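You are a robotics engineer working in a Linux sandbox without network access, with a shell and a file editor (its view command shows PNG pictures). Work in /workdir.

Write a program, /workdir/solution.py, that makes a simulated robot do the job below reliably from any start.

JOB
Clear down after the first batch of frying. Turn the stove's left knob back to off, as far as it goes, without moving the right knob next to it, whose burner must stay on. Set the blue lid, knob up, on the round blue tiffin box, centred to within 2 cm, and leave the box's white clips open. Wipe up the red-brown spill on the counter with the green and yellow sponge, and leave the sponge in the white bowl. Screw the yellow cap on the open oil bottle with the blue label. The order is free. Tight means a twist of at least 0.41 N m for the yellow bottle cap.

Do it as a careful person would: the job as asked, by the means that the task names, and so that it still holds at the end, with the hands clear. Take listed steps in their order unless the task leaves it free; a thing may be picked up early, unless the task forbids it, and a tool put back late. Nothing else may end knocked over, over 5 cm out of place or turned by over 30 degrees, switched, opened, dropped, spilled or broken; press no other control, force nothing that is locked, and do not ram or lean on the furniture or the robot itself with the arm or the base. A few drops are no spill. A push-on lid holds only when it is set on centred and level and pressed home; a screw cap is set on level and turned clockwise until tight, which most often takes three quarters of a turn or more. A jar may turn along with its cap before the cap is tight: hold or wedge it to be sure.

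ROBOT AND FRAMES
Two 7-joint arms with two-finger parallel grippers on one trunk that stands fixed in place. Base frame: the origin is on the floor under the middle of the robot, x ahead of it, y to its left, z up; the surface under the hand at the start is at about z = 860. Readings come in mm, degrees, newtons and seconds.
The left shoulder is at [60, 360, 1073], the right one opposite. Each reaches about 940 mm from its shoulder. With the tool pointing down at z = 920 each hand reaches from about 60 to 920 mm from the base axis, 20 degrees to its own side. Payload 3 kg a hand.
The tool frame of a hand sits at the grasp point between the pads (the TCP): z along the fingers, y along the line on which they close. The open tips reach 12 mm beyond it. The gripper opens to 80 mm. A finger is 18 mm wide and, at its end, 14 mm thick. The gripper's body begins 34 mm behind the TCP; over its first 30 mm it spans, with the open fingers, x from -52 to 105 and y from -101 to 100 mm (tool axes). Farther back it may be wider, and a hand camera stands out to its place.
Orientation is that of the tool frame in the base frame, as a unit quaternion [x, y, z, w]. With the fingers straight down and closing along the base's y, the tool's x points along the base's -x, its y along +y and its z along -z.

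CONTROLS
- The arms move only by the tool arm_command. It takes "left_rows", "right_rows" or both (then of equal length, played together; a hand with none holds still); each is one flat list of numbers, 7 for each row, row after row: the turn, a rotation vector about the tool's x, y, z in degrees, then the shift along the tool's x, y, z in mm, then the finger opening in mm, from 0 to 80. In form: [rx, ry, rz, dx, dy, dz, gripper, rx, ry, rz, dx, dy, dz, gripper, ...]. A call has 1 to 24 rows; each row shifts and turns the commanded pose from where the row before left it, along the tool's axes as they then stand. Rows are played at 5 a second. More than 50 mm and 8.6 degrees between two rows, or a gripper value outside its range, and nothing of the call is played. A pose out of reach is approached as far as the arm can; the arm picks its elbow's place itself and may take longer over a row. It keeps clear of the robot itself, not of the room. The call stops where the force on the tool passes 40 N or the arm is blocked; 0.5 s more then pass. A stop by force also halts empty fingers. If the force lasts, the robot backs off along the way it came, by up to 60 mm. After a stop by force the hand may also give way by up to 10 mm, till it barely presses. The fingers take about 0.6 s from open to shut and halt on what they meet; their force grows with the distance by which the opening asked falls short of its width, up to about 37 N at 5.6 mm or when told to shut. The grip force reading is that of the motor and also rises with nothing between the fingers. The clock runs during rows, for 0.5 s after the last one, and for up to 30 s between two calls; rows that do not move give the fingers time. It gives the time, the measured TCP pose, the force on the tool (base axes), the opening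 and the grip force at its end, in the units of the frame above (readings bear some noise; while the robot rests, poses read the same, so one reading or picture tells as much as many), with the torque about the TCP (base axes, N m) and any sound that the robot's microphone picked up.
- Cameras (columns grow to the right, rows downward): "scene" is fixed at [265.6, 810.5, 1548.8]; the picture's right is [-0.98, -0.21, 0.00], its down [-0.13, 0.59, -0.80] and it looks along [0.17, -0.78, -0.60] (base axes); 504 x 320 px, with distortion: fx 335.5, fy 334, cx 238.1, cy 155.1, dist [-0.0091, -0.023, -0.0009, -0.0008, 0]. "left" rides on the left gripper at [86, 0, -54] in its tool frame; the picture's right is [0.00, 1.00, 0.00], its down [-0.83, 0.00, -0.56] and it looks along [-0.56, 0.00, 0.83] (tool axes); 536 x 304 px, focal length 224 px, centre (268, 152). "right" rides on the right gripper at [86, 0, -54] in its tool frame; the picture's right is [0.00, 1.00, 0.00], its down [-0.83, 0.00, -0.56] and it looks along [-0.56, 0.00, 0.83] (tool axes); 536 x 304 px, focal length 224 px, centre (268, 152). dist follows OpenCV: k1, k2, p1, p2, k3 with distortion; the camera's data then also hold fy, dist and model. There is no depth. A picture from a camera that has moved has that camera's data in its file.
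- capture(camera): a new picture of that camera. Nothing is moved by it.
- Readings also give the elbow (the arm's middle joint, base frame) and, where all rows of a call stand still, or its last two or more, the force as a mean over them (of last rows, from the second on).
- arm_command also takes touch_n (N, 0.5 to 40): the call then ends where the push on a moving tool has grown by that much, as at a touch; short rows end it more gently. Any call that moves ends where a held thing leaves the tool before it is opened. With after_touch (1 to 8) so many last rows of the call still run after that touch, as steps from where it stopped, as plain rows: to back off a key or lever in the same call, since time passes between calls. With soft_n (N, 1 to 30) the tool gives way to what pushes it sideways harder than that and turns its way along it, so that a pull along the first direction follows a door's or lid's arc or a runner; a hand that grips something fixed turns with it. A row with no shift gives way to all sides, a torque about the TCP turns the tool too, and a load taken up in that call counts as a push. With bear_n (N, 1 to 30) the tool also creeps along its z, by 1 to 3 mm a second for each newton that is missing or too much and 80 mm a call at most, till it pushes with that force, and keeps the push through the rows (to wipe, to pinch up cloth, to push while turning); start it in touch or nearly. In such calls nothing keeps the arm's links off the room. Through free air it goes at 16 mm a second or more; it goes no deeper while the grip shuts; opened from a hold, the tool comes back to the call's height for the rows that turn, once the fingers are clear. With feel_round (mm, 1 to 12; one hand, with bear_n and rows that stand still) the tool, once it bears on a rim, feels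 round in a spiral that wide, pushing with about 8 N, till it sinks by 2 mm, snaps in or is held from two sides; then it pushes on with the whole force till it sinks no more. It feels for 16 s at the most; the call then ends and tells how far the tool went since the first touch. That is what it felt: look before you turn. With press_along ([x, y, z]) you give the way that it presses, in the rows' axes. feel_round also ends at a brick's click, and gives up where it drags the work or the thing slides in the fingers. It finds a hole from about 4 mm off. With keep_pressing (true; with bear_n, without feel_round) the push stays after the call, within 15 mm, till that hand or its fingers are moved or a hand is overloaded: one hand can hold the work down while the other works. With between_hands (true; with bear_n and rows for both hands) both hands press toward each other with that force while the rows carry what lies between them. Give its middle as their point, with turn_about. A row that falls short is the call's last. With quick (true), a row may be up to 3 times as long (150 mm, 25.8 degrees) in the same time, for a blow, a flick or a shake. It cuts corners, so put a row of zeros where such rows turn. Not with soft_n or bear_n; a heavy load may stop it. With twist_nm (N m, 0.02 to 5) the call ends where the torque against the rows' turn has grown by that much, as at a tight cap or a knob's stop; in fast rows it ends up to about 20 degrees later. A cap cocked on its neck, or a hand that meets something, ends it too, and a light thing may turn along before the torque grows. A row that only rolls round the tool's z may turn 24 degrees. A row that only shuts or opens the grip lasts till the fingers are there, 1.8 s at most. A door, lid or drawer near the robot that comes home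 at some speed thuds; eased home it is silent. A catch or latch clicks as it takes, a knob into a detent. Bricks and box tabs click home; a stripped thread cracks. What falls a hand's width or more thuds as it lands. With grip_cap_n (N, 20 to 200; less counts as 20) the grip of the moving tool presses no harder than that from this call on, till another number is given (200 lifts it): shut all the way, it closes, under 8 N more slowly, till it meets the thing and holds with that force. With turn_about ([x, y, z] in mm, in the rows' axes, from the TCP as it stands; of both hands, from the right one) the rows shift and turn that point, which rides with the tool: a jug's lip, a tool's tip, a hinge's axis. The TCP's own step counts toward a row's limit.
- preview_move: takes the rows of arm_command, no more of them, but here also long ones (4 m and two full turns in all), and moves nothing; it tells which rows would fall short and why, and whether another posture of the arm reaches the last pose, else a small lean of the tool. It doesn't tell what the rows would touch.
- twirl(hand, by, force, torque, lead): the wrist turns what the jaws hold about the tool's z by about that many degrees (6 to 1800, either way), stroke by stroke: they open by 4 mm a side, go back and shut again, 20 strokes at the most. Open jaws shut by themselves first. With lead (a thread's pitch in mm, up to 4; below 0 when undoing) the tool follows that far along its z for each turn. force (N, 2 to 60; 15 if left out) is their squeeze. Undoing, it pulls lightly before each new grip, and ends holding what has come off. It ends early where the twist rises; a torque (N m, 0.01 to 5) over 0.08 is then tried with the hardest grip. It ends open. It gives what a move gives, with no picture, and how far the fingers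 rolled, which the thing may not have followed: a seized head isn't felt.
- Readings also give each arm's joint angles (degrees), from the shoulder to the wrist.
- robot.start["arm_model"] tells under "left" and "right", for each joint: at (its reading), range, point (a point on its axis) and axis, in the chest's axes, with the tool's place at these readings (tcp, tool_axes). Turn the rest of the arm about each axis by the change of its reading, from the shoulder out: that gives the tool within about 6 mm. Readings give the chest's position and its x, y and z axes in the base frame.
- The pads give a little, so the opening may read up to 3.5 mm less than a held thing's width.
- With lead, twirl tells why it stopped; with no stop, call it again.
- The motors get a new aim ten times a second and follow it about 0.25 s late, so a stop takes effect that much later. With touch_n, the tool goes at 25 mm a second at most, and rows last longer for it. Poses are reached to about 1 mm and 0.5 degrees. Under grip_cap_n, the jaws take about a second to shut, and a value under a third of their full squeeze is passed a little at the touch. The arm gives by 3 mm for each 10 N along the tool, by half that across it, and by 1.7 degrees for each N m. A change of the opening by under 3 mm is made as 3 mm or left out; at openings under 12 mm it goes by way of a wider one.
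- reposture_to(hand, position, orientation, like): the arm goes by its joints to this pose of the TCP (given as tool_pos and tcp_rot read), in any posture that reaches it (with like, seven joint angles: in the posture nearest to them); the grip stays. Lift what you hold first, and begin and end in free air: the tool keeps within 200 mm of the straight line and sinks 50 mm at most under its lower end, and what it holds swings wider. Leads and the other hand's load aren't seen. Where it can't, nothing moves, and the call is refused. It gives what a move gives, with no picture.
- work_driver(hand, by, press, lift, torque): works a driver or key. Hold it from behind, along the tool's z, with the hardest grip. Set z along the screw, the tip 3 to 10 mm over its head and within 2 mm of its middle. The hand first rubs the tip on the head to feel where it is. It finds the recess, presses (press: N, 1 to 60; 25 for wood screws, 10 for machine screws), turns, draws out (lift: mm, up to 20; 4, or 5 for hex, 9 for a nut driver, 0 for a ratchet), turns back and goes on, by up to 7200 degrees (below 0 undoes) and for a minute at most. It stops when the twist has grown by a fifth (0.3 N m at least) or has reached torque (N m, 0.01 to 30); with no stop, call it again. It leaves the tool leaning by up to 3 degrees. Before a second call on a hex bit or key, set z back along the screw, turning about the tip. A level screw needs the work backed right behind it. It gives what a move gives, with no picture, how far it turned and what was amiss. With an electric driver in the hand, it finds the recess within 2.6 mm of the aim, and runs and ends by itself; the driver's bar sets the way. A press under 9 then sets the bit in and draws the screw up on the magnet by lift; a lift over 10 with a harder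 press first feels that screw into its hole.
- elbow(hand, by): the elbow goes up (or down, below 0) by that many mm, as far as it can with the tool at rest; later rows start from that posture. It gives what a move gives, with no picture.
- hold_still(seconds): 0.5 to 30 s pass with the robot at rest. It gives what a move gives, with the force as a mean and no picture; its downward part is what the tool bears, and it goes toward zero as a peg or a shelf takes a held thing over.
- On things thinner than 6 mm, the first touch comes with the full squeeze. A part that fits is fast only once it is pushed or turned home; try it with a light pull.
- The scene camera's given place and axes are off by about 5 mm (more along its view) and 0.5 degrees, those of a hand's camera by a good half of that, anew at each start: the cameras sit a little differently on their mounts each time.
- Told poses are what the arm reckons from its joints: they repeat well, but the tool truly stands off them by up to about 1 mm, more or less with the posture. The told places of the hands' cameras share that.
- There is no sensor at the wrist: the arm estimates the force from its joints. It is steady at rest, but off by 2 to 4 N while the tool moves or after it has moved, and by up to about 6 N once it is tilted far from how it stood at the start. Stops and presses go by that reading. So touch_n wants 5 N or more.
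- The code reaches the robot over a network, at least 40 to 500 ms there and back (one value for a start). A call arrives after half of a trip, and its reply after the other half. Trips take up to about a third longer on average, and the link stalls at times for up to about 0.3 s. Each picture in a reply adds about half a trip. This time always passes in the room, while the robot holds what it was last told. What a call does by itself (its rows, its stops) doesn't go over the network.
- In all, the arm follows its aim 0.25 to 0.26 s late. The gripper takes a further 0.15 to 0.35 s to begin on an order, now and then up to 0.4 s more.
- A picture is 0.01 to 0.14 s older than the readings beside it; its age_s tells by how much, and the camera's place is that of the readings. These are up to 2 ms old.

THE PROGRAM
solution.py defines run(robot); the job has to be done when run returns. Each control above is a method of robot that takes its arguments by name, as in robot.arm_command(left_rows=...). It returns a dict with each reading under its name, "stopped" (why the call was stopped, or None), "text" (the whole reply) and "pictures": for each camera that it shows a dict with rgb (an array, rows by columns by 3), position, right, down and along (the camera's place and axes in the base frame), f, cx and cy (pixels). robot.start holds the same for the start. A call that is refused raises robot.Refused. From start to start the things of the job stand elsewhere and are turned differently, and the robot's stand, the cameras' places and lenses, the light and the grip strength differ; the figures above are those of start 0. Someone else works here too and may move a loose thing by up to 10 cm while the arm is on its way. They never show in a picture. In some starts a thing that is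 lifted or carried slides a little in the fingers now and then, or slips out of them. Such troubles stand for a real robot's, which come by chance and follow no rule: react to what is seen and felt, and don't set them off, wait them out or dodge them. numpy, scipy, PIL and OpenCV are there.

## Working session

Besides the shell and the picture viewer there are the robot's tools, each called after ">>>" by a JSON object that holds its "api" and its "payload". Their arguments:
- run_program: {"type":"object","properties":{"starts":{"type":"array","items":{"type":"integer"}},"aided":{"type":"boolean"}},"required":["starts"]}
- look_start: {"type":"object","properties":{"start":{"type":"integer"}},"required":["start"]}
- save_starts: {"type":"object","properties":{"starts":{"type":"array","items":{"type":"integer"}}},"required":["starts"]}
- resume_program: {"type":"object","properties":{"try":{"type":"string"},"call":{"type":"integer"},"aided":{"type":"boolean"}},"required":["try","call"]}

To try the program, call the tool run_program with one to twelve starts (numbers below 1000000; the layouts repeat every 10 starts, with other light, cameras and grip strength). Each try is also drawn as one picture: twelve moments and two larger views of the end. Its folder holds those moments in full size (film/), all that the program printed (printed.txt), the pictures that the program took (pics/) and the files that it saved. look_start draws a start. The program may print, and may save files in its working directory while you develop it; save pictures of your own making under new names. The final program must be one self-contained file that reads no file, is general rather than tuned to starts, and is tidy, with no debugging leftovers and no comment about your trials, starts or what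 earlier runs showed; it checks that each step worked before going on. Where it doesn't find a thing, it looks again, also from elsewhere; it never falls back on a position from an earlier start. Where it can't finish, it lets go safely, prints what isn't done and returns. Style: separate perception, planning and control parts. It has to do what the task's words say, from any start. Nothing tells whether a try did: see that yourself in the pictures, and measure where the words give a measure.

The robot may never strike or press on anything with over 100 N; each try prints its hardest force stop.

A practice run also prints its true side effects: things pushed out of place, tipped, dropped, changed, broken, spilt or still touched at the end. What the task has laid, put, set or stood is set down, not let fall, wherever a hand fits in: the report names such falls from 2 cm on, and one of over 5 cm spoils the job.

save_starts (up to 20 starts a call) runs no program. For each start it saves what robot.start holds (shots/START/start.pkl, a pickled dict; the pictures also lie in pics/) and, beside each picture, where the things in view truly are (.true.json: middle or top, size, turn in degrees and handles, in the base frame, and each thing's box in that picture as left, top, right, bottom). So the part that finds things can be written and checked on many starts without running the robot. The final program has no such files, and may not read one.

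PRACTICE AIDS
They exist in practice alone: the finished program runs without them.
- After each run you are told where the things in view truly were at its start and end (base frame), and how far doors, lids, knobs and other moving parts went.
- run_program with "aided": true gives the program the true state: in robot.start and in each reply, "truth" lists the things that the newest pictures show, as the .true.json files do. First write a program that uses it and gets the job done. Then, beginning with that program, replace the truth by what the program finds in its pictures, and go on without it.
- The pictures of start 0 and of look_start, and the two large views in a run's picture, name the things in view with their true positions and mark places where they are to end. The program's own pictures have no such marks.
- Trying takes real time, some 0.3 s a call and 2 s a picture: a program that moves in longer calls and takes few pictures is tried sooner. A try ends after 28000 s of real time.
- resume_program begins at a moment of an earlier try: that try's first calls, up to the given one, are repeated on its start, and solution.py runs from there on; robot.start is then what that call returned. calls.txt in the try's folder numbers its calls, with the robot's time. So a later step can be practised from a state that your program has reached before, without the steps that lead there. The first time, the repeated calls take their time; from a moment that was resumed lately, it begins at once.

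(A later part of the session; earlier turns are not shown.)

```bash
cd /workdir && cat src/26_stove.py src/30_model.py
```

```text
# ======================================================================================
# Perception: the stove's knobs, which sit on an upright panel that faces the robot
# ======================================================================================

KNOB_SPACING = 90.0
BAR_STANDOFF = 25.0
BAR_AT_OFF = 120.0
# The white lettering and dots round a knob: to the right, up, width and height.
KNOB_MARKS = [(-30.5, 16.5, 11, 4.5), (-30.5, -16.5, 12, 4.5), (26.5, -19, 11, 4),
              (-20, 11.5, 2.5, 2.5), (-20, -11.5, 2.5, 2.5), (15, -18, 2.5, 2.5)]
PANEL_LEFT, PANEL_RIGHT, PANEL_HALF_HEIGHT = -48.0, 132.0, 23.0


def panel_pattern(cell):
    """How the panel looks round its two knobs."""
    fine = 0.25
    right, up = np.meshgrid(np.arange(PANEL_LEFT, PANEL_RIGHT, fine),
                            np.arange(PANEL_HALF_HEIGHT, -PANEL_HALF_HEIGHT, -fine))
    pattern = np.zeros(right.shape, np.float32)
    for knob in (0, KNOB_SPACING):
        pattern[np.hypot(right - knob, up) < 20] = -0.35
        for r, u, width, height in KNOB_MARKS:
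            pattern[(np.abs(right - knob - r) < width / 2) & (np.abs(up - u) < height / 2)] = 1.0
    return cv2.GaussianBlur(pattern, (0, 0), cell / fine * 0.8)[::int(cell / fine), ::int(cell / fine)]


def log_brightness(view):
    return np.log(view.rgb.astype(np.float32).mean(-1) + 12)


def match_panel(views, low, high, cell, depth_step):
    """The place within a box for the left knob's foot at which the views best show the panel, and how well."""
    pattern = panel_pattern(cell)
    y, z = np.meshgrid(np.arange(high[1] - PANEL_LEFT, low[1] - PANEL_RIGHT, -cell),
                       np.arange(high[2] + PANEL_HALF_HEIGHT, low[2] - PANEL_HALF_HEIGHT, -cell))
    images = [log_brightness(view) for view in views]
    best = (-1.0, None)
    for x in np.arange(low[0], high[0], depth_step):
        score = 0.0
        for view, image in zip(views, images):
            level, shows = view.read(image, np.dstack([np.full(y.shape, x), y, z]))
            whole = cv2.matchTemplate(shows.astype(np.float32), np.ones_like(pattern), cv2.TM_CCORR) > 0.97 * pattern.size
            score = score + whole * cv2.matchTemplate(level.astype(np.float32), pattern, cv2.TM_CCOEFF_NORMED)
        row, column = np.unravel_index(np.argmax(score), score.shape)
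        if score[row, column] / len(views) > best[0]:
            best = (score[row, column] / len(views), np.array([x, high[1] - column * cell, high[2] - row * cell]))
    return best


def find_left_knob(views, counter, expected=None):
    """Where the left knob's axis meets the panel; None if the views do not show both knobs."""
    if expected is None:
        expected = match_panel(views, (650, -400, counter + 20), (1100, 500, counter + 110), 2.0, 5.0)[1]
    score, knob = match_panel(views, expected - (12, 8, 8), expected + (12, 8, 8), 0.5, 1.0)
    return knob if score > 0.45 else None


def bar_angle(view, knob):
    """How far the knob's bar is turned clockwise from upright, from 0 to 180 degrees."""
    angles = np.arange(0, 180, 1.5)
    along, across = np.meshgrid(np.arange(-13, 13.1, 1.0), np.arange(-6, 6.1, 0.5))
    image, strength = log_brightness(view), []
    for angle in angles:
        points = np.dstack([np.full(along.shape, -BAR_STANDOFF), across, along]) @ turn(X, angle).T + knob
        strength.append((np.diff(np.median(view.read(image, points)[0], axis=1)) ** 2).sum())
    return float(angles[np.argmax(ndimage.gaussian_filter1d(strength, 1.5, mode="wrap"))])


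# ======================================================================================
# Planning: the robot's body and what it has to keep clear of
# ======================================================================================

def specks(points):
    """The points as balls (x, y, z, radius) of no size."""
    return np.c_[points, np.zeros(len(points))]


HAND_BODY = np.vstack([
    specks(box_points((-20, 20), (-101, 101), (-100, -34))),
    specks(box_points((-52, -30), (-20, 20), (-84, -44))),
    [[92, 0, -66, 20], [65, 0, -78, 9], [45, 0, -88, 9]],
    [[0, 68, -126, 25], [0, -95, -113, 13], [0, -68, -118, 12]],
    [[32 * np.cos(a), 32 * np.sin(a), -116, 13] for a in np.arange(0, 6.2, 0.52)],
    [[0, 0, -z, 46] for z in (150, 175, 200, 225, 250)],
])


def finger_balls(gap):
    one = [[x, gap / 2 + y, z, 7] for x in (-3, 3) for y, z in ((7, 5), (8, -6), (14, -17), (19, -28))]
    return np.vstack([one, np.multiply(one, [1, -1, 1, 1])])


def finger_hulls(gap):
    one = np.array([[x, gap / 2 + y, z] for x in (-10, 10) for y, z in ((0, 13), (15, 13), (5, -34), (30, -34))])
    return [one, one * [1, -1, 1]]


def placed(balls, pose):
    return np.c_[balls[:, :3] @ pose.R.T + pose.p, balls[:, 3]]


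class ArmModel:
    """Forward and inverse kinematics of one arm, and its shape as a set of balls."""

    def __init__(self, start, hand):
        model = start["arm_model"][hand]
        chest_axes = np.array(start["chest axes"])
        self.rest = np.array(model["at"])
        self.limits = np.array(model["range"])
        self.points = np.array(model["point"]) @ chest_axes + start["chest position"]
        self.axes = np.array([unit(a) for a in np.array(model["axis"]) @ chest_axes])
        self.tool = Pose(np.array(model["tcp"]) @ chest_axes + start["chest position"],
                         Rotation.from_matrix((np.array(model["tool_axes"]) @ chest_axes).T).as_matrix())
        self.shoulder = self.points[0]

    def forward(self, q):
        steps = Rotation.from_rotvec(self.axes * np.radians(q - self.rest)[:, None]).as_matrix()
        R, t = np.eye(3), np.zeros(3)
        points, axes = np.empty((7, 3)), np.empty((7, 3))
        for i, step in enumerate(steps):
            points[i], axes[i] = R @ self.points[i] + t, R @ self.axes[i]
            t = t + R @ (self.points[i] - step @ self.points[i])
            R = R @ step
        return Pose(R @ self.tool.p + t, R @ self.tool.R), points, axes

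    def follow(self, pose, q):
        """Joint angles for a pose, reached from q with the third joint kept; None if there are none."""
        q = np.array(q, float)
        low, high = self.limits[:, 0] + 5, self.limits[:, 1] - 5
        low[3] = 38.0
        last = np.inf
        for i in range(40):
            now, points, axes = self.forward(q)
            miss = np.r_[(pose.p - now.p) / 300, Rotation.from_matrix(pose.R @ now.R.T).as_rotvec()]
            size = np.abs(miss).max()
            if size < 1e-3:
                return q
            if i > 8 and size > 0.98 * last:
                break
            last = size
            J = np.vstack([np.cross(axes, now.p - points).T / 300, axes.T])
            J[:, 2] = 0
            step = J.T @ np.linalg.solve(J @ J.T + 1e-4 * np.eye(6), miss)
            q = np.clip(q + np.degrees(step) * min(1, 0.5 / np.abs(step).max()), low, high)
        return None

    def posture(self, pose, swivel=0.0):
        """Joint angles for a pose with the elbow up; None if it is out of reach that way."""
        reach = pose.p - 200 * pose.R[:, 2] - self.shoulder
        side = np.sign(self.axes[0, 2])
        q = np.array([side * bearing(reach), 10.0, swivel, 110.0, 0.0, 70.0, 0.0])
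        for _ in range(2):
            now = self.forward(q)[0]
            tip = Rotation.align_vectors([pose.R[:, 2]], [now.R[:, 2]])[0].as_matrix()
            roll = bearing((pose.R.T @ tip @ now.R)[:, 0])
            spin = np.sign(self.forward(q)[2][6] @ now.R[:, 2])
            middle = self.limits[6].mean()
            q[6] = middle + wrap(q[6] - spin * roll - middle)
            found = self.follow(pose, q)
            if found is not None:
                return found
            q[[1, 3, 5]] = 40.0, 70.0, 50.0
        return None

    def links(self, q):
        """The balls of the upper arm, forearm and wrist."""
        pose, points, axes = self.forward(q)
        elbow, wrist, across = points[3], points[5], axes[5]
        back = axes[4] * np.sign(axes[4] @ (elbow - wrist))
        balls = [[*(points[1] + t * (points[2] - points[1])), 68] for t in (0.3, 0.55, 0.8)]
        balls += [[*(elbow + t * axes[3]), 62] for t in (-50, 0, 50)]
        balls += [[*(wrist + b * back - s * across), r] for b, s, r in (
            (330, 0, 62), (280, 0, 60), (230, 0, 60), (185, 45, 54), (140, 75, 38), (100, 85, 38), (55, 90, 42),
            (0, 78, 56), (0, 35, 52), (0, -12, 54))]
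        balls.append([*((wrist + pose.p - 207 * pose.R[:, 2]) / 2), 48])
        return np.array(balls)

    def trace(self, poses, swivel):
        """Joint angles for each of several poses that follow one another; None if one is out of reach."""
        joints = [self.posture(poses[0], swivel)]
        for pose in poses[1:]:
            if joints[-1] is not None:
                joints.append(self.follow(pose, joints[-1]))
        return None if joints[-1] is None else joints


def post_clearance(balls, xy, radius, top):
    """Least distance between the balls and an upright cylinder."""
    out = np.hypot(balls[:, 0] - xy[0], balls[:, 1] - xy[1]) - radius
    up = balls[:, 2] - top
    gap = np.where((out > 0) & (up > 0), np.hypot(out, up), np.maximum(out, up))
    return float((gap - balls[:, 3]).min())
```

```bash
cd /workdir && cat src/35_planner.py src/40_control.py
```

```text
# ======================================================================================
# Planning: poses for each part of the job
# ======================================================================================

Plan = namedtuple("Plan", "poses joints merit")
Load = namedtuple("Load", "name offset points")
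Grip = namedtuple("Grip", "height wide shut least_gap leans")

CRUISE = 265.0          # Height of the TCP over the counter at which a hand clears everything.
HOVER = 80.0            # How far before a grasp the last look is taken.
LEAST_CLEARANCE, FAIR_MERIT, AMPLE_CLEARANCE = 5.0, 9.0, 28.0
CLUTTER_HEIGHT, CLUTTER_FRINGE = 100.0, 45.0
LID_SEAT, CAP_SEAT, NECK_TOP, SPONGE_SEAT = 81.0, 193.0, 202.5, 19.0
GRIPS = {"lid": Grip(32.0, 60.0, 0.0, 22.0, (0, 10, -10, 20, -20, 28, -28)),
         "cap": Grip(14.5, 56.0, 0.0, 27.0, (0, 12, -12, 25, -25, 38, -38)),
         "sponge": Grip(23.0, 80.0, 32.0, 25.0, (0, 12, -12, 25, -25, 38, -38))}


class Scene:
    """What is known of the room."""

    def __init__(self, counter):
        self.counter = counter
        self.things = {}
        self.ground = np.empty((0, 2))
        self.spill = None
        self.knob = None
        self.bare_room = self.clutter_room = WORKSPACE.room(np.zeros(WORKSPACE.xy.shape[:2], bool))

    def note(self, thing):
        self.things[thing.name] = thing
        self.ground = np.vstack([self.ground, bulk(thing)[::5, :2]])

    def levels(self, name):
        """The heights at which a thing may stand."""
        return [self.counter] + [self.counter + LID_SEAT] * (name == "lid")


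def held_as(thing, pose):
    return Load(thing.name, (thing.p - pose.p) @ pose.R, (bulk(thing) - pose.p) @ pose.R)


def load_pose(load, p, R):
    """The pose of the hand that brings the foot of its load to p."""
    return Pose(p - R @ load.offset, R)


def nearest(arms, p):
    return min(arms, key=lambda arm: distance(arm.model.shoulder, p))


def yawed(R, steps=10):
    return [turn(Z, yaw) @ R for yaw in range(0, 360, steps)]


def knob_pose(knob, R, gap, ahead, right, up):
    """The pose that brings the front edge of the right fingertip to that place, counted from the bar's front."""
    return Pose(knob + (ahead - BAR_STANDOFF, -right, up) - R @ (-9, -7 - gap / 2, 12), R)


class Planner:
    def __init__(self, scene):
        self.scene = scene

    def overhead(self, pose, extra=0.0):
        return Pose(at(pose.p, max(pose.p[2], self.scene.counter + CRUISE + extra)), pose.R)

    def clearance(self, balls, ignore=()):
        return min((post_clearance(balls, *post) for thing in self.scene.things.values() if thing.name not in ignore
                    for post in posts_of(thing)), default=np.inf)

    def clutter_clearance(self, balls):
        """Like clearance, for other things, of which neither the edge nor the height is known well."""
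        beside = WORKSPACE.lookup(self.scene.clutter_room, balls) - CLUTTER_FRINGE
        return float((np.maximum(beside, balls[:, 2] - self.scene.counter - CLUTTER_HEIGHT) - balls[:, 3]).min())

    def merit(self, body, fingers, ignore, other_arm=None):
        everything = np.vstack([body, fingers])
        clear = min(self.clearance(everything, ignore), 2 * ((body[:, 2] - body[:, 3]).min() - self.scene.counter))
        if other_arm is not None:
            clear = min(clear, (cdist(body[:, :3], other_arm[:, :3]) - body[:, 3:] - other_arm[:, 3]).min())
        if clear < LEAST_CLEARANCE:
            return -np.inf
        return min(clear, AMPLE_CLEARANCE) + 0.3 * min(self.clutter_clearance(everything) - 10, 0)

    def choose(self, arm, options, ignore=(), gap=80.0, swivels=(0, -15, 15, -30, 30, -50, 50)):
        """The best plan among options (penalty, poses): within reach, clear of things, and easy on the wrist."""
        fingers, other_arm, ranked, best = finger_balls(gap), arm.other.parked, [], None
        for penalty, poses in options:
            hands, tips = (np.vstack([placed(balls, pose) for pose in poses]) for balls in (HAND_BODY, fingers))
            ranked.append((self.merit(hands, tips, ignore) - penalty, penalty, poses, hands, tips))
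        ranked.sort(key=lambda entry: -entry[0])
        for bound, penalty, poses, hands, tips in ranked:
            for rank, swivel in enumerate(swivels):
                if bound - rank <= (best.merit if best else -np.inf):
                    break
                joints = arm.model.trace(poses, swivel)
                if joints is None:
                    continue
                strain = max(abs(q[6] - arm.model.limits[6].mean()) for q in joints) - 100
                merit = self.merit(np.vstack([hands, *map(arm.model.links, joints)]), tips, ignore, other_arm) \
                    - penalty - rank - 0.15 * max(strain, 0)
                if merit > (best.merit if best else -np.inf):
                    best = Plan(poses, joints, merit)
        return best

    def choose_loaded(self, arm, options, ignore=()):
        """Like choose, for a hand that carries something and so keeps its elbow much as it is."""
        options = [(penalty + Rotation.from_matrix(arm.pose.R.T @ poses[0].R).magnitude(), poses)
                   for penalty, poses in options]
        return self.choose(arm, options, ignore, GRIPS[arm.load.name].wide, arm.joints[2] * np.array([1, 0.5, 0]))

    def reach(self, arm, pose):
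        return self.choose(arm, [(0, [pose])])

    def lookout(self, arm, x=370.0, outward=310.0, height=430.0, yaw=0.0):
        """A pose from which the hand's camera overlooks the counter. The first one is the arm's resting place."""
        side = np.sign(arm.model.shoulder[1])
        return self.reach(arm, Pose(np.array([x, side * outward, self.scene.counter + height]), facing(yaw, -12)))

    def views_round(self, arm, thing):
        """Poses that show a thing from several sides, slants and heights."""
        sights = [(yaw, 0, CRUISE - 10) for yaw in (0, 270, 180, 90)] + [(0, 25, 290), (180, 25, 290), (0, -25, 290), (0, 0, 400)]
        poses = [backed(Pose(thing.p, facing(yaw, pitch)), back) for yaw, pitch, back in sights]
        return sorted(filter(None, (self.reach(arm, pose) for pose in poses)), key=lambda plan: -plan.joints[0][6])

    def carry(self, arm, pose, joints):
        """The way to a pose for a hand with a load, as low as the things on the counter allow."""
        start, load = arm.pose, np.c_[arm.load.points[::3], np.zeros(len(arm.load.points[::3]))]
        count = 2 + int(max(distance(start.p[:2], pose.p[:2]) / 25, np.abs(joints - arm.joints).max() / 7))
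        postures = [arm.joints + t * (joints - arm.joints) for t in np.linspace(0, 1, count)]
        reached = [arm.model.forward(q)[0] for q in postures]
        axes = [start.R] + [r.R for r in reached[1:-1]] + [pose.R]
        for z in np.arange(min(start.p[2], pose.p[2]), self.scene.counter + CRUISE + 60, 20):
            way = [Pose(at(p, z), R) for p, R in zip(np.linspace(start.p, pose.p, count), axes)]
            balls = np.vstack([np.vstack([placed(np.vstack([HAND_BODY, load]), step),
                                          arm.model.links(q) + np.r_[step.p - r.p, 0]])
                               for step, q, r in zip(way, postures, reached)])
            if min(self.clearance(balls), self.clutter_clearance(balls) + 20) > 20:
                break
        return way + [pose]

    def stand_by(self, arm):
        """Where a hand with a load is out of the other's way."""
        place = np.array([400.0, 330.0 * np.sign(arm.model.shoulder[1]), self.scene.counter + CRUISE + 40])
        return self.choose_loaded(arm, [(0, [Pose(place, R)]) for R in yawed(arm.pose.R)])

    def grasp(self, arm, thing, upright):
        """From above: overhead, hovering and round the thing."""
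        grip = GRIPS[thing.name]
        yaws = (thing.yaw, thing.yaw + 180) if thing.name == "sponge" else range(0, 360, 10)
        options = []
        for yaw, pitch in itertools.product(yaws, (0,) if upright else grip.leans):
            R = facing(yaw, pitch)
            pose = backed(Pose(thing.p + (grip.height - 4 + 0.08 * abs(pitch)) * Z, R), 4)
            hover = backed(pose, HOVER)
            options.append((0.5 * abs(pitch) + abs(wrap(yaw)) / 90, [self.overhead(hover), hover, pose]))
        return self.choose(arm, options, (thing.name,), grip.wide)

    def helper(self, arm, thing, upright):
        """The arm that had better set a thing on a freer spot before this one grasps it; None if there is no need."""
        direct = self.grasp(arm, thing, upright)
        if direct and direct.merit > FAIR_MERIT:
            return None
        ways = [(direct.merit + 6, None)] if direct else []
        ways += [(plan.merit, helper) for helper in (arm, arm.other) if (plan := self.grasp(helper, thing, False))]
        return max(ways, key=lambda way: way[0], default=(0, None))[1]

    def put(self, arm, foot, ignore=(), hover=40.0, looking=False):
        """To set the load down at foot, from above; overhead first if the hand is to look at the place."""
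        options = []
        for R in yawed(arm.pose.R):
            pose = load_pose(arm.load, foot, R)
            options.append((0, [self.overhead(pose)] * looking + [shifted(pose, hover * Z), pose]))
        return self.choose_loaded(arm, options, ignore)

    def put_in_bowl(self, arm, bowl):
        """Like put, but the hand may lean to reach, and its body stays over the rim."""
        options = []
        for R, lean in itertools.product(yawed(arm.pose.R), (0, 10, -10, 20, -20, 28, -28)):
            pose = load_pose(arm.load, bowl.p + SPONGE_SEAT * Z, R @ turn(Y, lean))
            body = placed(HAND_BODY, pose)
            pose = shifted(pose, max(0, bowl.p[2] + height_of("bowl") + 6 - (body[:, 2] - body[:, 3]).min()) * Z)
            options.append((0.3 * abs(lean), [self.overhead(pose), shifted(pose, 80 * Z), pose]))
        return self.choose_loaded(arm, options, ("bowl",))

    def put_aside(self, arm, taker):
        """To set the load on a bare spot among the things of the job, where the taker can grasp it upright."""
        scene, name, best = self.scene, arm.load.name, None
        radius = radius_of(name)
        ground = cv2.convexHull(scene.ground.astype(np.float32))
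        spots = [at(xy, scene.counter) for xy in WORKSPACE.xy[::7, ::7][scene.bare_room[::7, ::7] > radius + 12]
                 if cv2.pointPolygonTest(ground, tuple(xy), True) > radius]
        spots = [spot for spot in spots if self.clearance(np.array([[*spot, radius]])) > 25
                 and self.clearance(np.array([[*(spot + 60 * Z), 60]])) > 25]
        for spot in sorted(spots, key=lambda spot: distance(spot[:2], arm.pose.p[:2]))[:60]:
            plan = self.put(arm, spot)
            again = plan and self.grasp(taker, Thing(name, spot, bearing(plan.poses[-1].R[:, 0])), True)
            if again and (not best or min(plan.merit, again.merit) > best.merit):
                best = plan._replace(merit=min(plan.merit, again.merit))
                if best.merit > AMPLE_CLEARANCE - 9:
                    break
        return best

    def rubbing(self, stains, load, R):
        """Poses that press the sponge on the middle of the stains and rub outward till all are covered."""
        axes = np.array([unit(R[:2, 0]), unit(R[:2, 1])])
        low, high = (stains @ axes.T).min(0), (stains @ axes.T).max(0)
        sweep = np.maximum((high - low) / 2 - (45, 30) + 18, 18)
        laps = [np.zeros(2)] + [size * sweep * np.clip(1.3 * heading(a), -1, 1)
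                                for size in (0.35, 0.7, 1, 1) for a in range(0, 360, 45)] + [np.zeros(2)]
        return [load_pose(load, at(((low + high) / 2 + lap) @ axes, self.scene.counter), R) for lap in laps]

    def wipe(self, arm, stains):
        """Overhead, hovering over the stains and at the corners of the rubbing; the empty hand is tried as if loaded."""
        load = arm.load or Load("sponge", GRIPS["sponge"].height * Z, None)
        options = []
        for R in yawed(facing()):
            poses = self.rubbing(stains, load, R)
            spill_over = np.maximum(np.ptp(stains @ R[:2, :2], axis=0) - (90, 60), 0).sum()
            options.append((0.2 * spill_over, [shifted(poses[0], 45 * Z), *poses[-8:-1:2]]))
        return self.choose_loaded(arm, options) if arm.load else self.choose(arm, options, ("sponge",), 40, (0,))

    def wiper(self, arms, stains):
        """The arm that gets at the stains best, with the least setting aside of the sponge on its way to the bowl."""
        sponge, bowl = self.scene.things["sponge"], self.scene.things["bowl"]

        def worth(arm):
            plan = self.wipe(arm, stains)
            detours = plan and bool(self.helper(arm, sponge, True)) + (arm is not nearest(arms, bowl.p))
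            return plan.merit - 8 * detours if plan else -np.inf

        return max(arms, key=worth)

    def hold_bottle(self, arm, bottle):
        """From the arm's own side, nearly level and with the camera on top."""
        inward = -90 * np.sign(arm.model.shoulder[1])
        options = []
        for off in range(-45, 46, 5):
            pose = backed(Pose(bottle.p + 103 * Z, facing(inward + off, 85, 180)), 6)
            before = backed(pose, 100)
            options.append((abs(off) / 15, [self.overhead(before, 60), before, backed(pose, 58), pose]))
        return self.choose(arm, options, ("bottle",))

    def knob(self, arm, knob):
        """Overhead, before the panel, and at the ends of the finger's way round the bar; and the opening for it."""
        plans = []
        for gap in (80, 50, 24):
            options = []
            for yaw, pitch in itertools.product((0, -4, 5, 10), (42, 46, 38)):
                R = facing(yaw, pitch)
                before = knob_pose(knob, R, gap, -95, 10, 60)
                way = [knob_pose(knob, R, gap, *place) for place in ((-14, 0, 0), (4, -14, 10), (4, 16, -3))]
                options.append((abs(yaw) / 2 + abs(pitch - 42) + (80 - gap) / 15, [self.overhead(before, -20), before, *way]))
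            plans.append((self.choose(arm, options, gap=gap, swivels=(-15, -5, -25, 5, 20)), gap))
        return max(plans, key=lambda entry: entry[0].merit if entry[0] else -np.inf)
# ======================================================================================
# Control
# ======================================================================================

class Trouble(Exception):
    """A step did not go as planned."""


class Link:
    """The robot and its latest readings."""

    def __init__(self, robot):
        self.robot, self.readings = robot, robot.start

    def call(self, control, **arguments):
        try:
            self.readings = getattr(self.robot, control)(**arguments)
        except self.robot.Refused as refusal:
            raise Trouble(f"{control} was refused: {refusal}") from refusal
        return self.readings

    def picture(self, camera):
        return self.robot.capture(camera=camera)["pictures"][camera]


class Arm:
    ROWS_PER_CALL, TURN_PER_ROW = 24, 8.0

    def __init__(self, link, hand):
        self.link, self.hand = link, hand
        self.model = ArmModel(link.robot.start, hand)
        self.aim, self.opening = self.pose, 80.0
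        self.mount = np.zeros(6)
        self.load = None
        self.way_out = None
        self.other = None
        self.parked = None

    def reading(self, name):
        return self.link.readings[f"{self.hand}_{name}"]

    @property
    def pose(self):
        return Pose(np.array(self.reading("tool_pos"), float), Rotation.from_quat(self.reading("tcp_rot")).as_matrix())

    @property
    def joints(self):
        return np.array(self.reading("joint angles"), float)

    @property
    def gap(self):
        return self.reading("finger_gap")

    def park(self):
        """Marks the room that the arm now takes up as the room that the other one has to keep out of."""
        self.parked = np.vstack([self.model.links(self.joints), placed(HAND_BODY, self.pose)])

    def holds(self, name):
        return GRIPS[name].least_gap < self.gap < 50 and self.reading("finger_force") > 2.5

    def view(self, of_load=False):
        covers = finger_hulls(self.gap) + ([self.load.points * (1.05, 1.05, 1)] if self.load and not of_load else [])
        pose = self.pose
        return View(self.link.picture(self.hand), self.mount, [cover @ pose.R.T + pose.p for cover in covers])

    def rows_through(self, poses, step):
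        """Rows from the commanded pose through these, each with the pose that it leads to."""
        now, rows = self.aim, []
        for pose in poses:
            spin = Rotation.from_matrix(now.R.T @ pose.R).as_rotvec(degrees=True)
            count = max(1, int(np.ceil(max(distance(pose.p, now.p) / step, np.linalg.norm(spin) / self.TURN_PER_ROW))))
            shift, rotation = (pose.p - now.p) / count, Rotation.from_rotvec(spin / count, degrees=True).as_matrix()
            for _ in range(count):
                row = [*(spin / count), *(shift @ now.R), self.opening]
                now = Pose(now.p + shift, now.R @ rotation)
                rows.append((row, now))
        return rows

    def play(self, poses, step, **options):
        """Goes through the poses; tells whether it was stopped on the way."""
        rows = self.rows_through(poses, step)
        for first in range(0, len(rows), self.ROWS_PER_CALL):
            batch = rows[first:first + self.ROWS_PER_CALL]
            reply = self.link.call("arm_command", **options,
                                   **{f"{self.hand}_rows": [float(value) for row, _ in batch for value in row]})
            self.aim = batch[-1][1]
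            astray = distance(self.aim.p, self.pose.p) > (15 if "bear_n" in options else 8)
            if reply["stopped"] or astray:
                break
        if reply["stopped"] or "bear_n" in options or distance(self.aim.p, self.pose.p) > 2:
            self.aim = self.pose
        if self.load and not self.holds(self.load.name):
            name, self.load = self.load.name, None
            raise Trouble(f"the {name} slipped out of the {self.hand} hand")
        return bool(reply["stopped"]) or astray

    def move(self, *poses, step=None, **options):
        """Goes through the poses in free air."""
        step = step or (25 if self.load else 40)
        stopped = self.play(poses, step, **options)
        # A soft load that settles in the fingers can pass for one that has left them.
        if stopped and self.load and len(poses) == 1 and "left the tool" in str(self.link.readings["stopped"]):
            stopped = self.play(poses, step, **options)
        if stopped and distance(self.pose.p, poses[-1].p) > 8:
            raise Trouble(f"the {self.hand} hand was stopped short: {self.link.readings['stopped'] or 'out of reach'}")

    def settle(self, pose, step=20):
        """Goes to a pose and takes out what error is left."""
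        self.move(pose, step=step)
        if distance(self.pose.p, pose.p) > 0.9:
            self.aim = self.pose
            self.move(pose)

    def touch(self, pose, step, force=6.0):
        """Goes toward a pose until it meets something; tells whether it did."""
        return self.play([pose], step, touch_n=force)

    def stay(self, rows, **options):
        return self.play([self.aim] * rows, 1.0, **options)

    def grip(self, opening, most=200.0):
        self.opening = opening
        self.stay(1, grip_cap_n=most)

    def release(self, opening):
        self.load = None
        self.grip(opening)

    def travel(self, pose, joints):
        """Goes by the joints to a pose high over the counter, in the planned posture."""
        self.link.call("reposture_to", hand=self.hand, position=pose.p.tolist(), like=joints.tolist(),
                       orientation=Rotation.from_matrix(pose.R).as_quat().tolist())
        arrived = distance(self.pose.p, pose.p) < 8
        self.aim = pose if arrived else self.pose
        if not arrived:
            raise Trouble(f"the {self.hand} hand did not get to where it was sent")

    def twirl(self, degrees, lead, torque):
        """Turns what is between the fingers. Gives how far they rolled and whether the torque was reached."""
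        self.load = None
        text = self.link.call("twirl", hand=self.hand, by=degrees, force=20, lead=lead, torque=torque)["text"]
        self.aim, self.opening = self.pose, float(np.clip(self.gap, 0, 80))
        rolled = re.search(r"fingers rolled: (-?[\d.]+)", text)
        return abs(float(rolled.group(1))) if rolled else 0.0, "rose to the torque" in text
```

```bash
cd /workdir && cat src/50_job.py
```

```text
# ======================================================================================
# The job: looking, fetching and setting down
# ======================================================================================

COUNTER_HEIGHT = 860.0
# Further places to look from: ahead, out to the arm's side, height over the counter, and yaw.
LOOKOUTS = [(330, 60, 340, 0), (580, 240, 340, 0), (330, 470, 340, 0), (520, 20, 340, 40), (420, 200, 340, -40)]


class Worker:
    def __init__(self, robot):
        link = Link(robot)
        self.arms = [Arm(link, hand) for hand in HANDS]
        self.arms[0].other, self.arms[1].other = self.arms[::-1]
        self.scene = Scene(COUNTER_HEIGHT)
        self.planner = Planner(self.scene)

    def upper_first(self):
        return sorted(self.arms, key=lambda arm: -arm.pose.p[2])

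    def rise(self, arm):
        if arm.way_out:
            pose, arm.way_out = arm.way_out, None
            arm.move(pose, step=15)
        if self.planner.overhead(arm.pose).p[2] > arm.pose.p[2] + 35:
            arm.move(self.planner.overhead(arm.aim))

    def go(self, arm, plan):
        """Brings the hand to the first pose of a plan."""
        if plan is None:
            raise Trouble(f"the {arm.hand} hand has no clear way there")
        pose, joints = plan.poses[0], plan.joints[0]
        if arm.load:
            arm.move(*self.planner.carry(arm, pose, joints))
        elif distance(arm.pose.p, pose.p) > 3 or np.abs(arm.joints - joints).max() > 4:
            self.rise(arm)
            arm.travel(pose, joints)

    def rest(self, arm):
        self.go(arm, self.planner.stand_by(arm) if arm.load else self.planner.lookout(arm))
        arm.park()

    def recognise(self, views, wanted=(), **options):
        """Notes the things that the views show. Gives the sightings of the wanted ones."""
        held = [arm.load.name for arm in self.arms if arm.load]
        sightings = {}
        for name in SHAPES:
            known = self.scene.things.get(name)
            if name in held or not (known or name in wanted):
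                continue
            found = [find(views, name, z, known and known._replace(p=at(known.p, z)), **(options if name in wanted else {}))
                     for z in self.scene.levels(name)]
            best = max(filter(None, found), key=lambda sighting: sighting.support, default=None)
            if best and name in wanted:
                sightings[name] = best
            if best and (name in wanted or best.support > 0.7 and distance(best.thing.p, known.p) > 15):
                self.scene.note(best.thing)
        return sightings

    def look(self, arm, name):
        return self.recognise([arm.view()], [name], least_shown=0.25 if arm.load else 0.45).get(name)

    def survey(self):
        """Looks over the whole counter from both resting places. Gives the views."""
        scene = self.scene
        for arm in self.upper_first():
            self.rest(arm)
        views = [arm.view() for arm in self.arms]
        self.recognise(views, SHAPES)
        things = list(scene.things.values())
        on_counter = WORKSPACE.xy[..., 0] > front_edge(views, scene.counter) + 20
        scene.bare_room = WORKSPACE.room(other_things(views, scene.counter, things) | ~on_counter)
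        scene.clutter_room = WORKSPACE.room(other_things(views, scene.counter + CLUTTER_HEIGHT - 15, things) & on_counter)
        return views

    def search(self, detect, what):
        """Looks from place after place until detect finds what it is after in the views taken so far."""
        views = self.survey()
        for lookout, arm in itertools.product(LOOKOUTS, self.arms):
            found = detect(views)
            if found is not None:
                return found
            plan = self.planner.lookout(arm, *lookout)
            if plan and not arm.load:
                self.go(arm, plan)
                views.append(arm.view())
                self.rest(arm)
        raise Trouble(f"the {what} is not to be seen")

    def locate(self, name, afresh=False):
        if afresh:
            self.scene.things.pop(name, None)
        if name not in self.scene.things:
            self.search(lambda views: self.recognise(views[-2:], [name]).get(name), name)
        return self.scene.things[name]

    def calibrate_cameras(self):
        """Each hand looks at a round thing from several sides, which tells how its camera sits on its mount."""
        self.survey()
        for arm in self.arms:
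            for _ in range(3):
                thing = min(map(self.locate, ("lid", "bowl")), key=lambda thing: distance(thing.p, arm.model.shoulder))
                sightings = []
                for plan in self.planner.views_round(arm, thing):
                    self.go(arm, plan)
                    sightings += filter(None, [find([arm.view()], thing.name, thing.p[2], thing, any_height=True)])
                self.rest(arm)
                mount, counter, misfit = calibrate(sightings, self.scene.counter) if len(sightings) > 3 else (0, 0, np.inf)
                if misfit < 1.0:
                    arm.mount, self.scene.counter = mount, counter
                    break
                self.locate(thing.name, afresh=True)
        self.scene.things.clear()

    def approach(self, arm, name, plan_for):
        """Follows a plan for a thing up to its last pose but one, looking at each and planning anew if the thing
        has been moved. Gives the last pose, set right by the last look; None if there is no plan."""
        for _ in range(5):
            thing = self.locate(name)
            plan = plan_for(thing)
            if plan is None:
                return None
            self.go(arm, plan)
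            seen, shift = None, np.zeros(3)
            for index, pose in enumerate(plan.poses[:-1]):
                if index:
                    arm.settle(shifted(pose, shift), step=25)
                if index == 1:
                    arm.way_out = None if arm.load else arm.aim
                seen = self.look(arm, name)
                if seen:
                    shift = seen.thing.p - thing.p
                    if np.linalg.norm(shift) > 12 or abs(wrap(seen.thing.yaw - thing.yaw, 180)) > 10:
                        break
            else:
                if seen:
                    return shifted(plan.poses[-1], shift)
            self.rise(arm)
            if not seen:
                self.locate(name, afresh=True)
        raise Trouble(f"the {name} could not be closed in on")

    def pick(self, arm, name, upright):
        """Grasps a thing and lifts it a little."""
        grip = GRIPS[name]
        arm.opening = grip.wide
        pose = self.approach(arm, name, lambda thing: self.planner.grasp(arm, thing, upright))
        if pose is None:
            raise Trouble(f"the {arm.hand} hand has no clear grasp on the {name}")
        arm.settle(backed(pose, height_of(name) - grip.height + 25))
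        if arm.touch(pose, 4.0, force=10) and distance(arm.pose.p, pose.p) > 5:
            raise Trouble(f"the fingers met something before they were round the {name}")
        arm.grip(grip.shut, most=200 if name == "lid" else 25)
        if not arm.holds(name):
            raise Trouble(f"the fingers closed without the {name}")
        load = held_as(self.scene.things.pop(name), arm.pose)
        arm.load, arm.way_out = load._replace(offset=load.offset * (1, 0, 1)), None
        arm.move(backed(arm.aim, 45), step=12)

    def fetch(self, arm, name, upright=True):
        """Gets a thing into this hand, by way of a better spot if it is out of reach or too close to another."""
        if arm.load and arm.load.name == name:
            return
        helper = arm.other if arm.other.load else self.planner.helper(arm, self.locate(name), upright)
        if helper:
            if not helper.load:
                self.pick(helper, name, upright=False)
            self.put_aside(helper, arm)
            self.rest(arm.other)
        self.pick(arm, name, upright)

    def check_load(self, arm):
        """Measures where the load sits in the fingers by now; tells whether it looks as it should."""
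        pose, load = arm.pose, arm.load
        expected = Thing(load.name, pose.p + pose.R @ load.offset, 0.0)
        seen = fit(arm.view(of_load=True), expected, any_height=True, least_shown=0.3)
        if seen:
            load = held_as(seen.thing, pose)
            arm.load = load._replace(offset=load.offset * (1, 0, 1))
        return seen is not None

    def lower(self, arm, pose):
        """Lowers the load until it bears. Gives how far above the pose that was; None if it met nothing."""
        arm.settle(shifted(pose, 14 * Z), step=15)
        return arm.pose.p[2] - pose.p[2] if arm.touch(shifted(pose, -10 * Z), 1.5) else None

    def let_go(self, arm):
        """Opens the fingers round the load, notes where it stands and backs out."""
        pose, load = arm.pose, arm.load
        self.scene.things[load.name] = Thing(load.name, pose.p + pose.R @ load.offset, bearing(pose.R[:, 0]))
        arm.release(min(GRIPS[load.name].wide, 72))
        arm.move(backed(arm.aim, 60), step=15)

    def put_aside(self, arm, taker):
        plan = self.planner.put_aside(arm, taker)
        self.go(arm, plan)
        self.lower(arm, plan.poses[-1])
        name = arm.load.name
        self.let_go(arm)
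        self.scene.things[name].p[2] = self.scene.counter

    def make_safe(self):
        """After trouble: sets down what is held, lets go of the rest and brings both hands clear."""
        for arm in self.upper_first():
            with contextlib.suppress(Trouble):
                if not arm.load:
                    arm.release(80 if arm.gap > 50 else 60)
                    self.rest(arm)
        for arm in self.arms:
            with contextlib.suppress(Trouble):
                if arm.load:
                    self.put_aside(arm, arm)
                self.rest(arm)
```

```bash
cd /workdir && cat src/60_steps.py; cat dev/hook.py dev/build.sh dev/sub.py dev/lg.sh
```

```text
# ======================================================================================
# The job: its steps
# ======================================================================================

CAP_TORQUE, CAP_LEAD = 0.65, 3.5


def find_knob(worker, arm):
    """Looks along the back of the counter for the stove's panel. Gives the views that show it."""
    scene, views = worker.scene, []
    for x, y in ((690, 200), (690, 40), (620, -100), (740, 120), (600, 330)):
        plan = worker.planner.reach(arm, Pose(np.array([x, y, scene.counter + CRUISE]), facing(0, 25)))
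        if plan:
            worker.go(arm, plan)
            views.append(arm.view())
            scene.knob = find_left_knob(views[-3:], scene.counter) if len(views) > 1 else None
            if scene.knob is not None:
                return views[-3:]
    raise Trouble("the stove's knobs are not to be seen")


def sweep_bar(arm, knob, R):
    """Feels for the front of the bar, then pushes its upper end over and down with a fingertip.
    Tells whether the knob came up against its stop."""
    def place(ahead, right, up):
        return knob_pose(knob, R, arm.opening, ahead, right, up)

    arm.settle(place(-14, 0, 0), step=12)
    if not arm.touch(place(10, 0, 0), 0.6):
        return False
    front = arm.pose.p[0] - place(0, 0, 0).p[0]
    arm.move(place(front - 5, 0, 0), step=5)
    arm.settle(place(front - 5, -14, 10), step=8)
    arm.settle(place(front + 3.5, -14, 10), step=3)
    arm.move(place(front + 3.5, 15, 10), step=2.5)
    stopped = arm.touch(place(front + 3.5, 15, -8), 0.8, force=11)
    arm.move(shifted(arm.aim, 4 * Z), place(front - 15, 15, 10), step=4)
    return stopped


def turn_knob_off(worker):
    scene, arm = worker.scene, worker.arms[0]
    worker.survey()
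    views = find_knob(worker, arm)
    plan, gap = worker.planner.knob(arm, scene.knob)
    worker.go(arm, plan)
    arm.grip(gap)
    before = plan.poses[1]
    arm.move(before, step=25)
    arm.way_out, at_stop = before, False
    for attempt in range(4):
        view = arm.view()
        knob = find_left_knob([views[0], views[-1], view, view], scene.counter, scene.knob)
        if knob is None:
            raise Trouble("the knobs do not show from close by")
        scene.knob = knob
        short = wrap(BAR_AT_OFF - bar_angle(view, knob), 180)
        if at_stop and abs(short) < 8:
            return
        if attempt < 3:
            at_stop = sweep_bar(arm, knob, before.R)
            arm.move(before, step=15)
    raise Trouble("the knob's bar does not point to off")


def stains_in(worker, view):
    scene = worker.scene
    return find_stains(view, scene.spill, scene.counter, scene.things.values())


def wipe_spill(worker):
    scene, planner = worker.scene, worker.planner
    if scene.spill is None:
        scene.spill = worker.search(lambda views: find_spill(views, scene.counter, scene.things.values()), "spill")
    stains = max((stains_in(worker, view) for view in worker.survey()), key=lambda seen: seen[1])[0]
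    if len(stains) < 100:
        stains = scene.spill + 35 * np.array([heading(a) for a in range(0, 360, 30)])
    worker.locate("sponge")
    worker.locate("bowl")
    arm = planner.wiper(worker.arms, stains)
    worker.fetch(arm, "sponge")
    for _ in range(5):
        worker.recognise([arm.other.view()])
        plan = planner.wipe(arm, stains)
        worker.go(arm, plan)
        middle, *laps = planner.rubbing(stains, arm.load, plan.poses[0].R)
        if worker.lower(arm, middle) is None:
            raise Trouble("the sponge did not meet the counter")
        arm.stay(12, bear_n=8)
        depth = arm.pose.p[2] - middle.p[2]
        for lap in np.array_split(np.arange(len(laps)), 4):
            arm.play([Pose(at(laps[i].p, arm.aim.p[2]), laps[i].R) for i in lap], 10, bear_n=8)
        if depth < -14:
            raise Trouble("the sponge has slid up in the fingers")
        above = planner.overhead(load_pose(arm.load, at(scene.spill, scene.counter), middle.R), 15)
        arm.move(shifted(middle, 45 * Z), Pose(at(middle.p, above.p[2]), middle.R), shifted(above, -25 * above.R[:, 0]))
        stains, shown = stains_in(worker, arm.view())
        if len(stains) < 12 and shown > 0.6:
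            return
        if len(stains) < 12:
            stains = max((stains_in(worker, view) for view in worker.survey()), key=lambda seen: seen[1])[0]
        if len(stains) < 12:
            return
    raise Trouble("stains are left on the counter")


def stow_sponge(worker):
    scene, planner = worker.scene, worker.planner
    if not any(arm.load for arm in worker.arms):
        worker.survey()
    arm = nearest(worker.arms, worker.locate("bowl").p)
    worker.fetch(arm, "sponge")
    pose = worker.approach(arm, "bowl", lambda bowl: planner.put_in_bowl(arm, bowl))
    if pose is None:
        raise Trouble("there is no clear way into the bowl")
    bowl = scene.things["bowl"]
    arm.move(shifted(pose, 25 * Z), step=15)
    if arm.touch(pose, 2.5) and arm.pose.p[2] > pose.p[2] + 14:
        raise Trouble("the sponge met something above its place in the bowl")
    worker.let_go(arm)
    del scene.things["sponge"]
    arm.move(shifted(arm.aim, 80 * Z))
    if not lies_in_bowl(arm.view(), bowl):
        raise Trouble("the sponge is not in the bowl")


def seat_cap(worker, arm, bottle):
    """Sets the held cap on the neck, feeling round for it if it lands on the rim."""
    for radius in (6, 9, 12):
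        worker.check_load(arm)
        seated = load_pose(arm.load, bottle.p + CAP_SEAT * Z, arm.aim.R)
        arm.settle(shifted(seated, 22 * Z), step=10)
        if arm.touch(shifted(seated, -8 * Z), 1.0):
            if arm.pose.p[2] > seated.p[2] + 4.5:
                arm.stay(4, bear_n=10, feel_round=radius)
            if arm.pose.p[2] < seated.p[2] + 4.5:
                return
        arm.move(Pose(at(arm.aim.p, seated.p[2] + 40), arm.aim.R), step=8)
    raise Trouble("the cap does not go onto the neck")


def screw_cap_on(worker):
    scene, planner = worker.scene, worker.planner
    worker.survey()
    holder, arm = worker.arms
    if planner.hold_bottle(holder, worker.locate("bottle")) is None:
        holder, arm = arm, holder
    worker.fetch(arm, "cap")
    worker.rest(arm)
    holder.opening = 80
    pose = worker.approach(holder, "bottle", lambda bottle: planner.hold_bottle(holder, bottle))
    if pose is None:
        raise Trouble("there is no clear way to hold the bottle")
    bottle = scene.things["bottle"]
    holder.move(pose, step=8)
    holder.grip(0, most=25)
    if not 50 < holder.gap < 76:
        raise Trouble("the fingers closed without the bottle")
    holder.park()
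    worker.go(arm, planner.put(arm, bottle.p + NECK_TOP * Z, ("bottle",), hover=40))
    seat_cap(worker, arm, bottle)
    cap = arm.pose.p + arm.pose.R @ arm.load.offset
    arm.release(48)
    arm.settle(Pose(cap + GRIPS["cap"].height * Z, arm.aim.R), step=3)
    total, tight = 0.0, False
    for _ in range(3):
        rolled, tight = arm.twirl(720, CAP_LEAD, CAP_TORQUE)
        total += rolled
        if tight:
            break
    arm.grip(60)
    arm.move(shifted(arm.aim, 60 * Z), step=15)
    holder.grip(80)
    if not tight or total < 180:
        raise Trouble("the cap did not screw down")
    scene.things.pop("cap", None)


def close_box(worker):
    scene, planner = worker.scene, worker.planner
    worker.survey()
    arm = nearest(worker.arms, worker.locate("box").p)
    worker.fetch(arm, "lid", upright=False)
    for attempt in range(3):
        if worker.approach(arm, "box", lambda box: planner.put(
                arm, box.p + LID_SEAT * Z, ("box",), hover=110, looking=True)) is None:
            raise Trouble("there is no clear way onto the box")
        box = scene.things["box"]
        worker.check_load(arm)
        high = worker.lower(arm, load_pose(arm.load, box.p + LID_SEAT * Z, arm.aim.R))
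        if high is not None and (high < 3.5 or attempt == 2):
            break
        worker.rise(arm)
    else:
        raise Trouble("the lid did not meet the box")
    worker.let_go(arm)
    arm.move(shifted(arm.aim, 50 * Z))
    seen = worker.look(arm, "lid")
    if not seen or distance(seen.thing.p, box.p + LID_SEAT * Z) > 8:
        raise Trouble("the lid does not sit in the middle of the box")


STEPS = [("calibrate the hand cameras", Worker.calibrate_cameras),
         ("turn the left knob off", turn_knob_off),
         ("wipe up the spill", wipe_spill),
         ("leave the sponge in the bowl", stow_sponge),
         ("screw the cap on the oil bottle", screw_cap_on),
         ("set the lid on the box", close_box)]


def run(robot):
    worker = Worker(robot)
    for what, step in STEPS:
        for _ in range(4):
            try:
                step(worker)
            except Trouble as trouble:
                print(f"Trying to {what}: {trouble}.")
                worker.make_safe()
            else:
                print(f"Done: {what}.")
                break
        else:
            print(f"NOT DONE: {what}.")
    worker.make_safe()


# ---- development hook ----
import pickle, os, time as _time, traceback
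_run, _log, _shots, _truth = run, open('log.txt', 'w'), [], {}
_NAMES = {'lid': 'tiffin lid', 'box': 'blue tiffin box', 'bottle': 'blue oil bottle', 'cap': 'yellow bottle cap', 'sponge': 'sponge', 'bowl': 'cereal bowl'}
_n = [0]
def _l(*a): print(*a, file=_log, flush=True)
def _r(v, k=1): return np.round(np.array(v, float), k).tolist()
def _see(reply):
    for t in reply.get('truth') or []: _truth[t['name']] = t
_call = Link.call
def _call2(self, control, **a):
    _n[0] += 1
    r = _call(self, control, **a); _see(r)
    h = a.get('hand') or ('left' if 'left_rows' in a else 'right')
    opts = {k: v for k, v in a.items() if k not in ('left_rows', 'right_rows', 'hand', 'position', 'orientation', 'like')}
    extra = ';'.join(l[:150] for l in r['text'].split('\n') if not l.startswith(('left_', 'right_', 'chest', 't:', 'left joints', 'right joints')))
    _l(f"{_n[0]} t{r['t']:.0f} {control[:5]} {h[0]} n{len(a.get(h + '_rows', [])) // 7}", opts or '', _r(r[h + '_tool_pos']), 'gap', r[h + '_finger_gap'], r[h + '_finger_force'], 'F', _r(r[h + '_wrist_force'], 0), 'q', [int(v) for v in r[h + '_joint angles']], extra)
    return r
Link.call = _call2
def _picture(self, camera):
    _n[0] += 1
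    r = self.robot.capture(camera=camera); _see(r)
    _shots.append(dict(n=_n[0], cam=camera, pic=r['pictures'][camera], truth=r.get('truth'), state={k: v for k, v in self.readings.items() if k not in ('pictures', 'text', 'truth', 'arm_model')}))
    _l(_n[0], 'shot', len(_shots) - 1, camera)
    return r['pictures'][camera]
Link.picture = _picture
_view = Arm.view
def _view2(self, *a, **k):
    v = _view(self, *a, **k); _shots[-1].update(mount=self.mount.copy(), load=self.load and tuple(self.load), open=v.open > 0.5); return v
Arm.view = _view2
def _err(thing):
    t = _truth.get(_NAMES[thing.name])
    if not t or 'centre' not in t: return ''
    c = np.array(t['centre'], float); c[2] = c[2] - 16 if thing.name == 'sponge' else t['foot_top_z'][0]
    return f'err {_r(thing.p - c)}'
_note = Scene.note
def _note2(self, thing):
    _l('   note', thing.name, _r(thing.p), round(thing.yaw), _err(thing)); _note(self, thing)
Scene.note = _note2
def _wrap(name, show):
    f = globals()[name]
    def g(*a, **k):
        r = f(*a, **k); _l('   ' + name, show(r)); return r
    globals()[name] = g
_wrap('calibrate', lambda r: (_r(r[0], 2), _r(r[1:], 2)))
_wrap('match_panel', lambda r: (round(float(r[0]), 2), r[1]))
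_wrap('bar_angle', str)
_wrap('find_spill', str)
_wrap('find_stains', lambda r: (len(r[0]), _r(r[0].mean(0)) if len(r[0]) else '', round(float(r[1]), 2)))
_wrap('lies_in_bowl', str)
_check = Worker.check_load
def _check2(self, arm):
    old = arm.load.offset; r = _check(self, arm); p = arm.pose
    _l('   check_load', r, _r(old), '->', _r(arm.load.offset), _err(Thing(arm.load.name, p.p + p.R @ arm.load.offset, 0))); return r
Worker.check_load = _check2
_go = Worker.go
def _go2(self, arm, plan):
    if plan: _l('   go', arm.hand, 'merit %.0f' % plan.merit, _r(plan.poses[-1].p), 'yaw %.0f tilt %.0f' % (wrap(bearing(plan.poses[-1].R[:, 1]) - 90), np.degrees(np.arccos(np.clip(-plan.poses[-1].R[2, 2], -1, 1)))), [int(v) for v in plan.joints[0]])
    return _go(self, arm, plan)
Worker.go = _go2
def _step(what, f):
    def g(w):
        _l('=====', what, 'after call', _n[0], 'mounts', [_r(a.mount, 2) for a in w.arms], 'counter', _r(w.scene.counter))
        if _MOUNTS is not None and what.startswith('calib'):
            w.arms[0].mount, w.arms[1].mount = np.array(_MOUNTS); return
        try: f(w)
        except Trouble as t: _l('TROUBLE', t); raise
    return what, g
_MOUNTS, _ONLY, _FIRST = None, None, 0
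def run(robot):
    _see(robot.start); _n[0] = _FIRST
    if 'arm_model' not in robot.start: robot.start['arm_model'] = _MODEL
    STEPS[:] = [_step(*s) for i, s in enumerate(STEPS) if _ONLY is None or i in _ONLY]
    t = _time.process_time()
    try: _run(robot)
    except Exception: traceback.print_exc(file=_log); print(traceback.format_exc()[-700:])
    finally:
        pickle.dump(_shots, open('shots.pkl', 'wb')); _log.flush(); print('calls', _n[0], 'cpu %.0f' % (_time.process_time() - t))
cd /workdir; cat src/*.py dev/hook.py > solution.py
python - "$@" <<'P' >> solution.py
import sys,pickle
print('_MODEL =',repr(pickle.load(open('shots/0/start.pkl','rb'))['arm_model']))
for a in sys.argv[1:]: print(a)
P
python -m pyflakes solution.py 2>/dev/null | head; python -c "import ast;ast.parse(open('/workdir/solution.py').read())"
def sub(p,*pairs):
    s=open('/workdir/'+p).read()
    for a,b in pairs:
        assert a in s,(p,a); s=s.replace(a,b)
    open('/workdir/'+p,'w').write(s)
#!/bin/bash
# lg.sh run from-pattern to-pattern
sed -n "/$2/,/${3:-ZZZZ}/p" /workdir/runs/$1/log.txt | grep -v "go .* \[370.0" | sed "s/the force on the tool changed by as much as was asked.*/TOUCH/; s/; the commanded pose is now the measured one//; s/ mounts .*//; s/arm_c //; s/\.0,/,/g; s/\.0\]/]/g; s/, /,/g" | cut -c1-${W:-200}
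```

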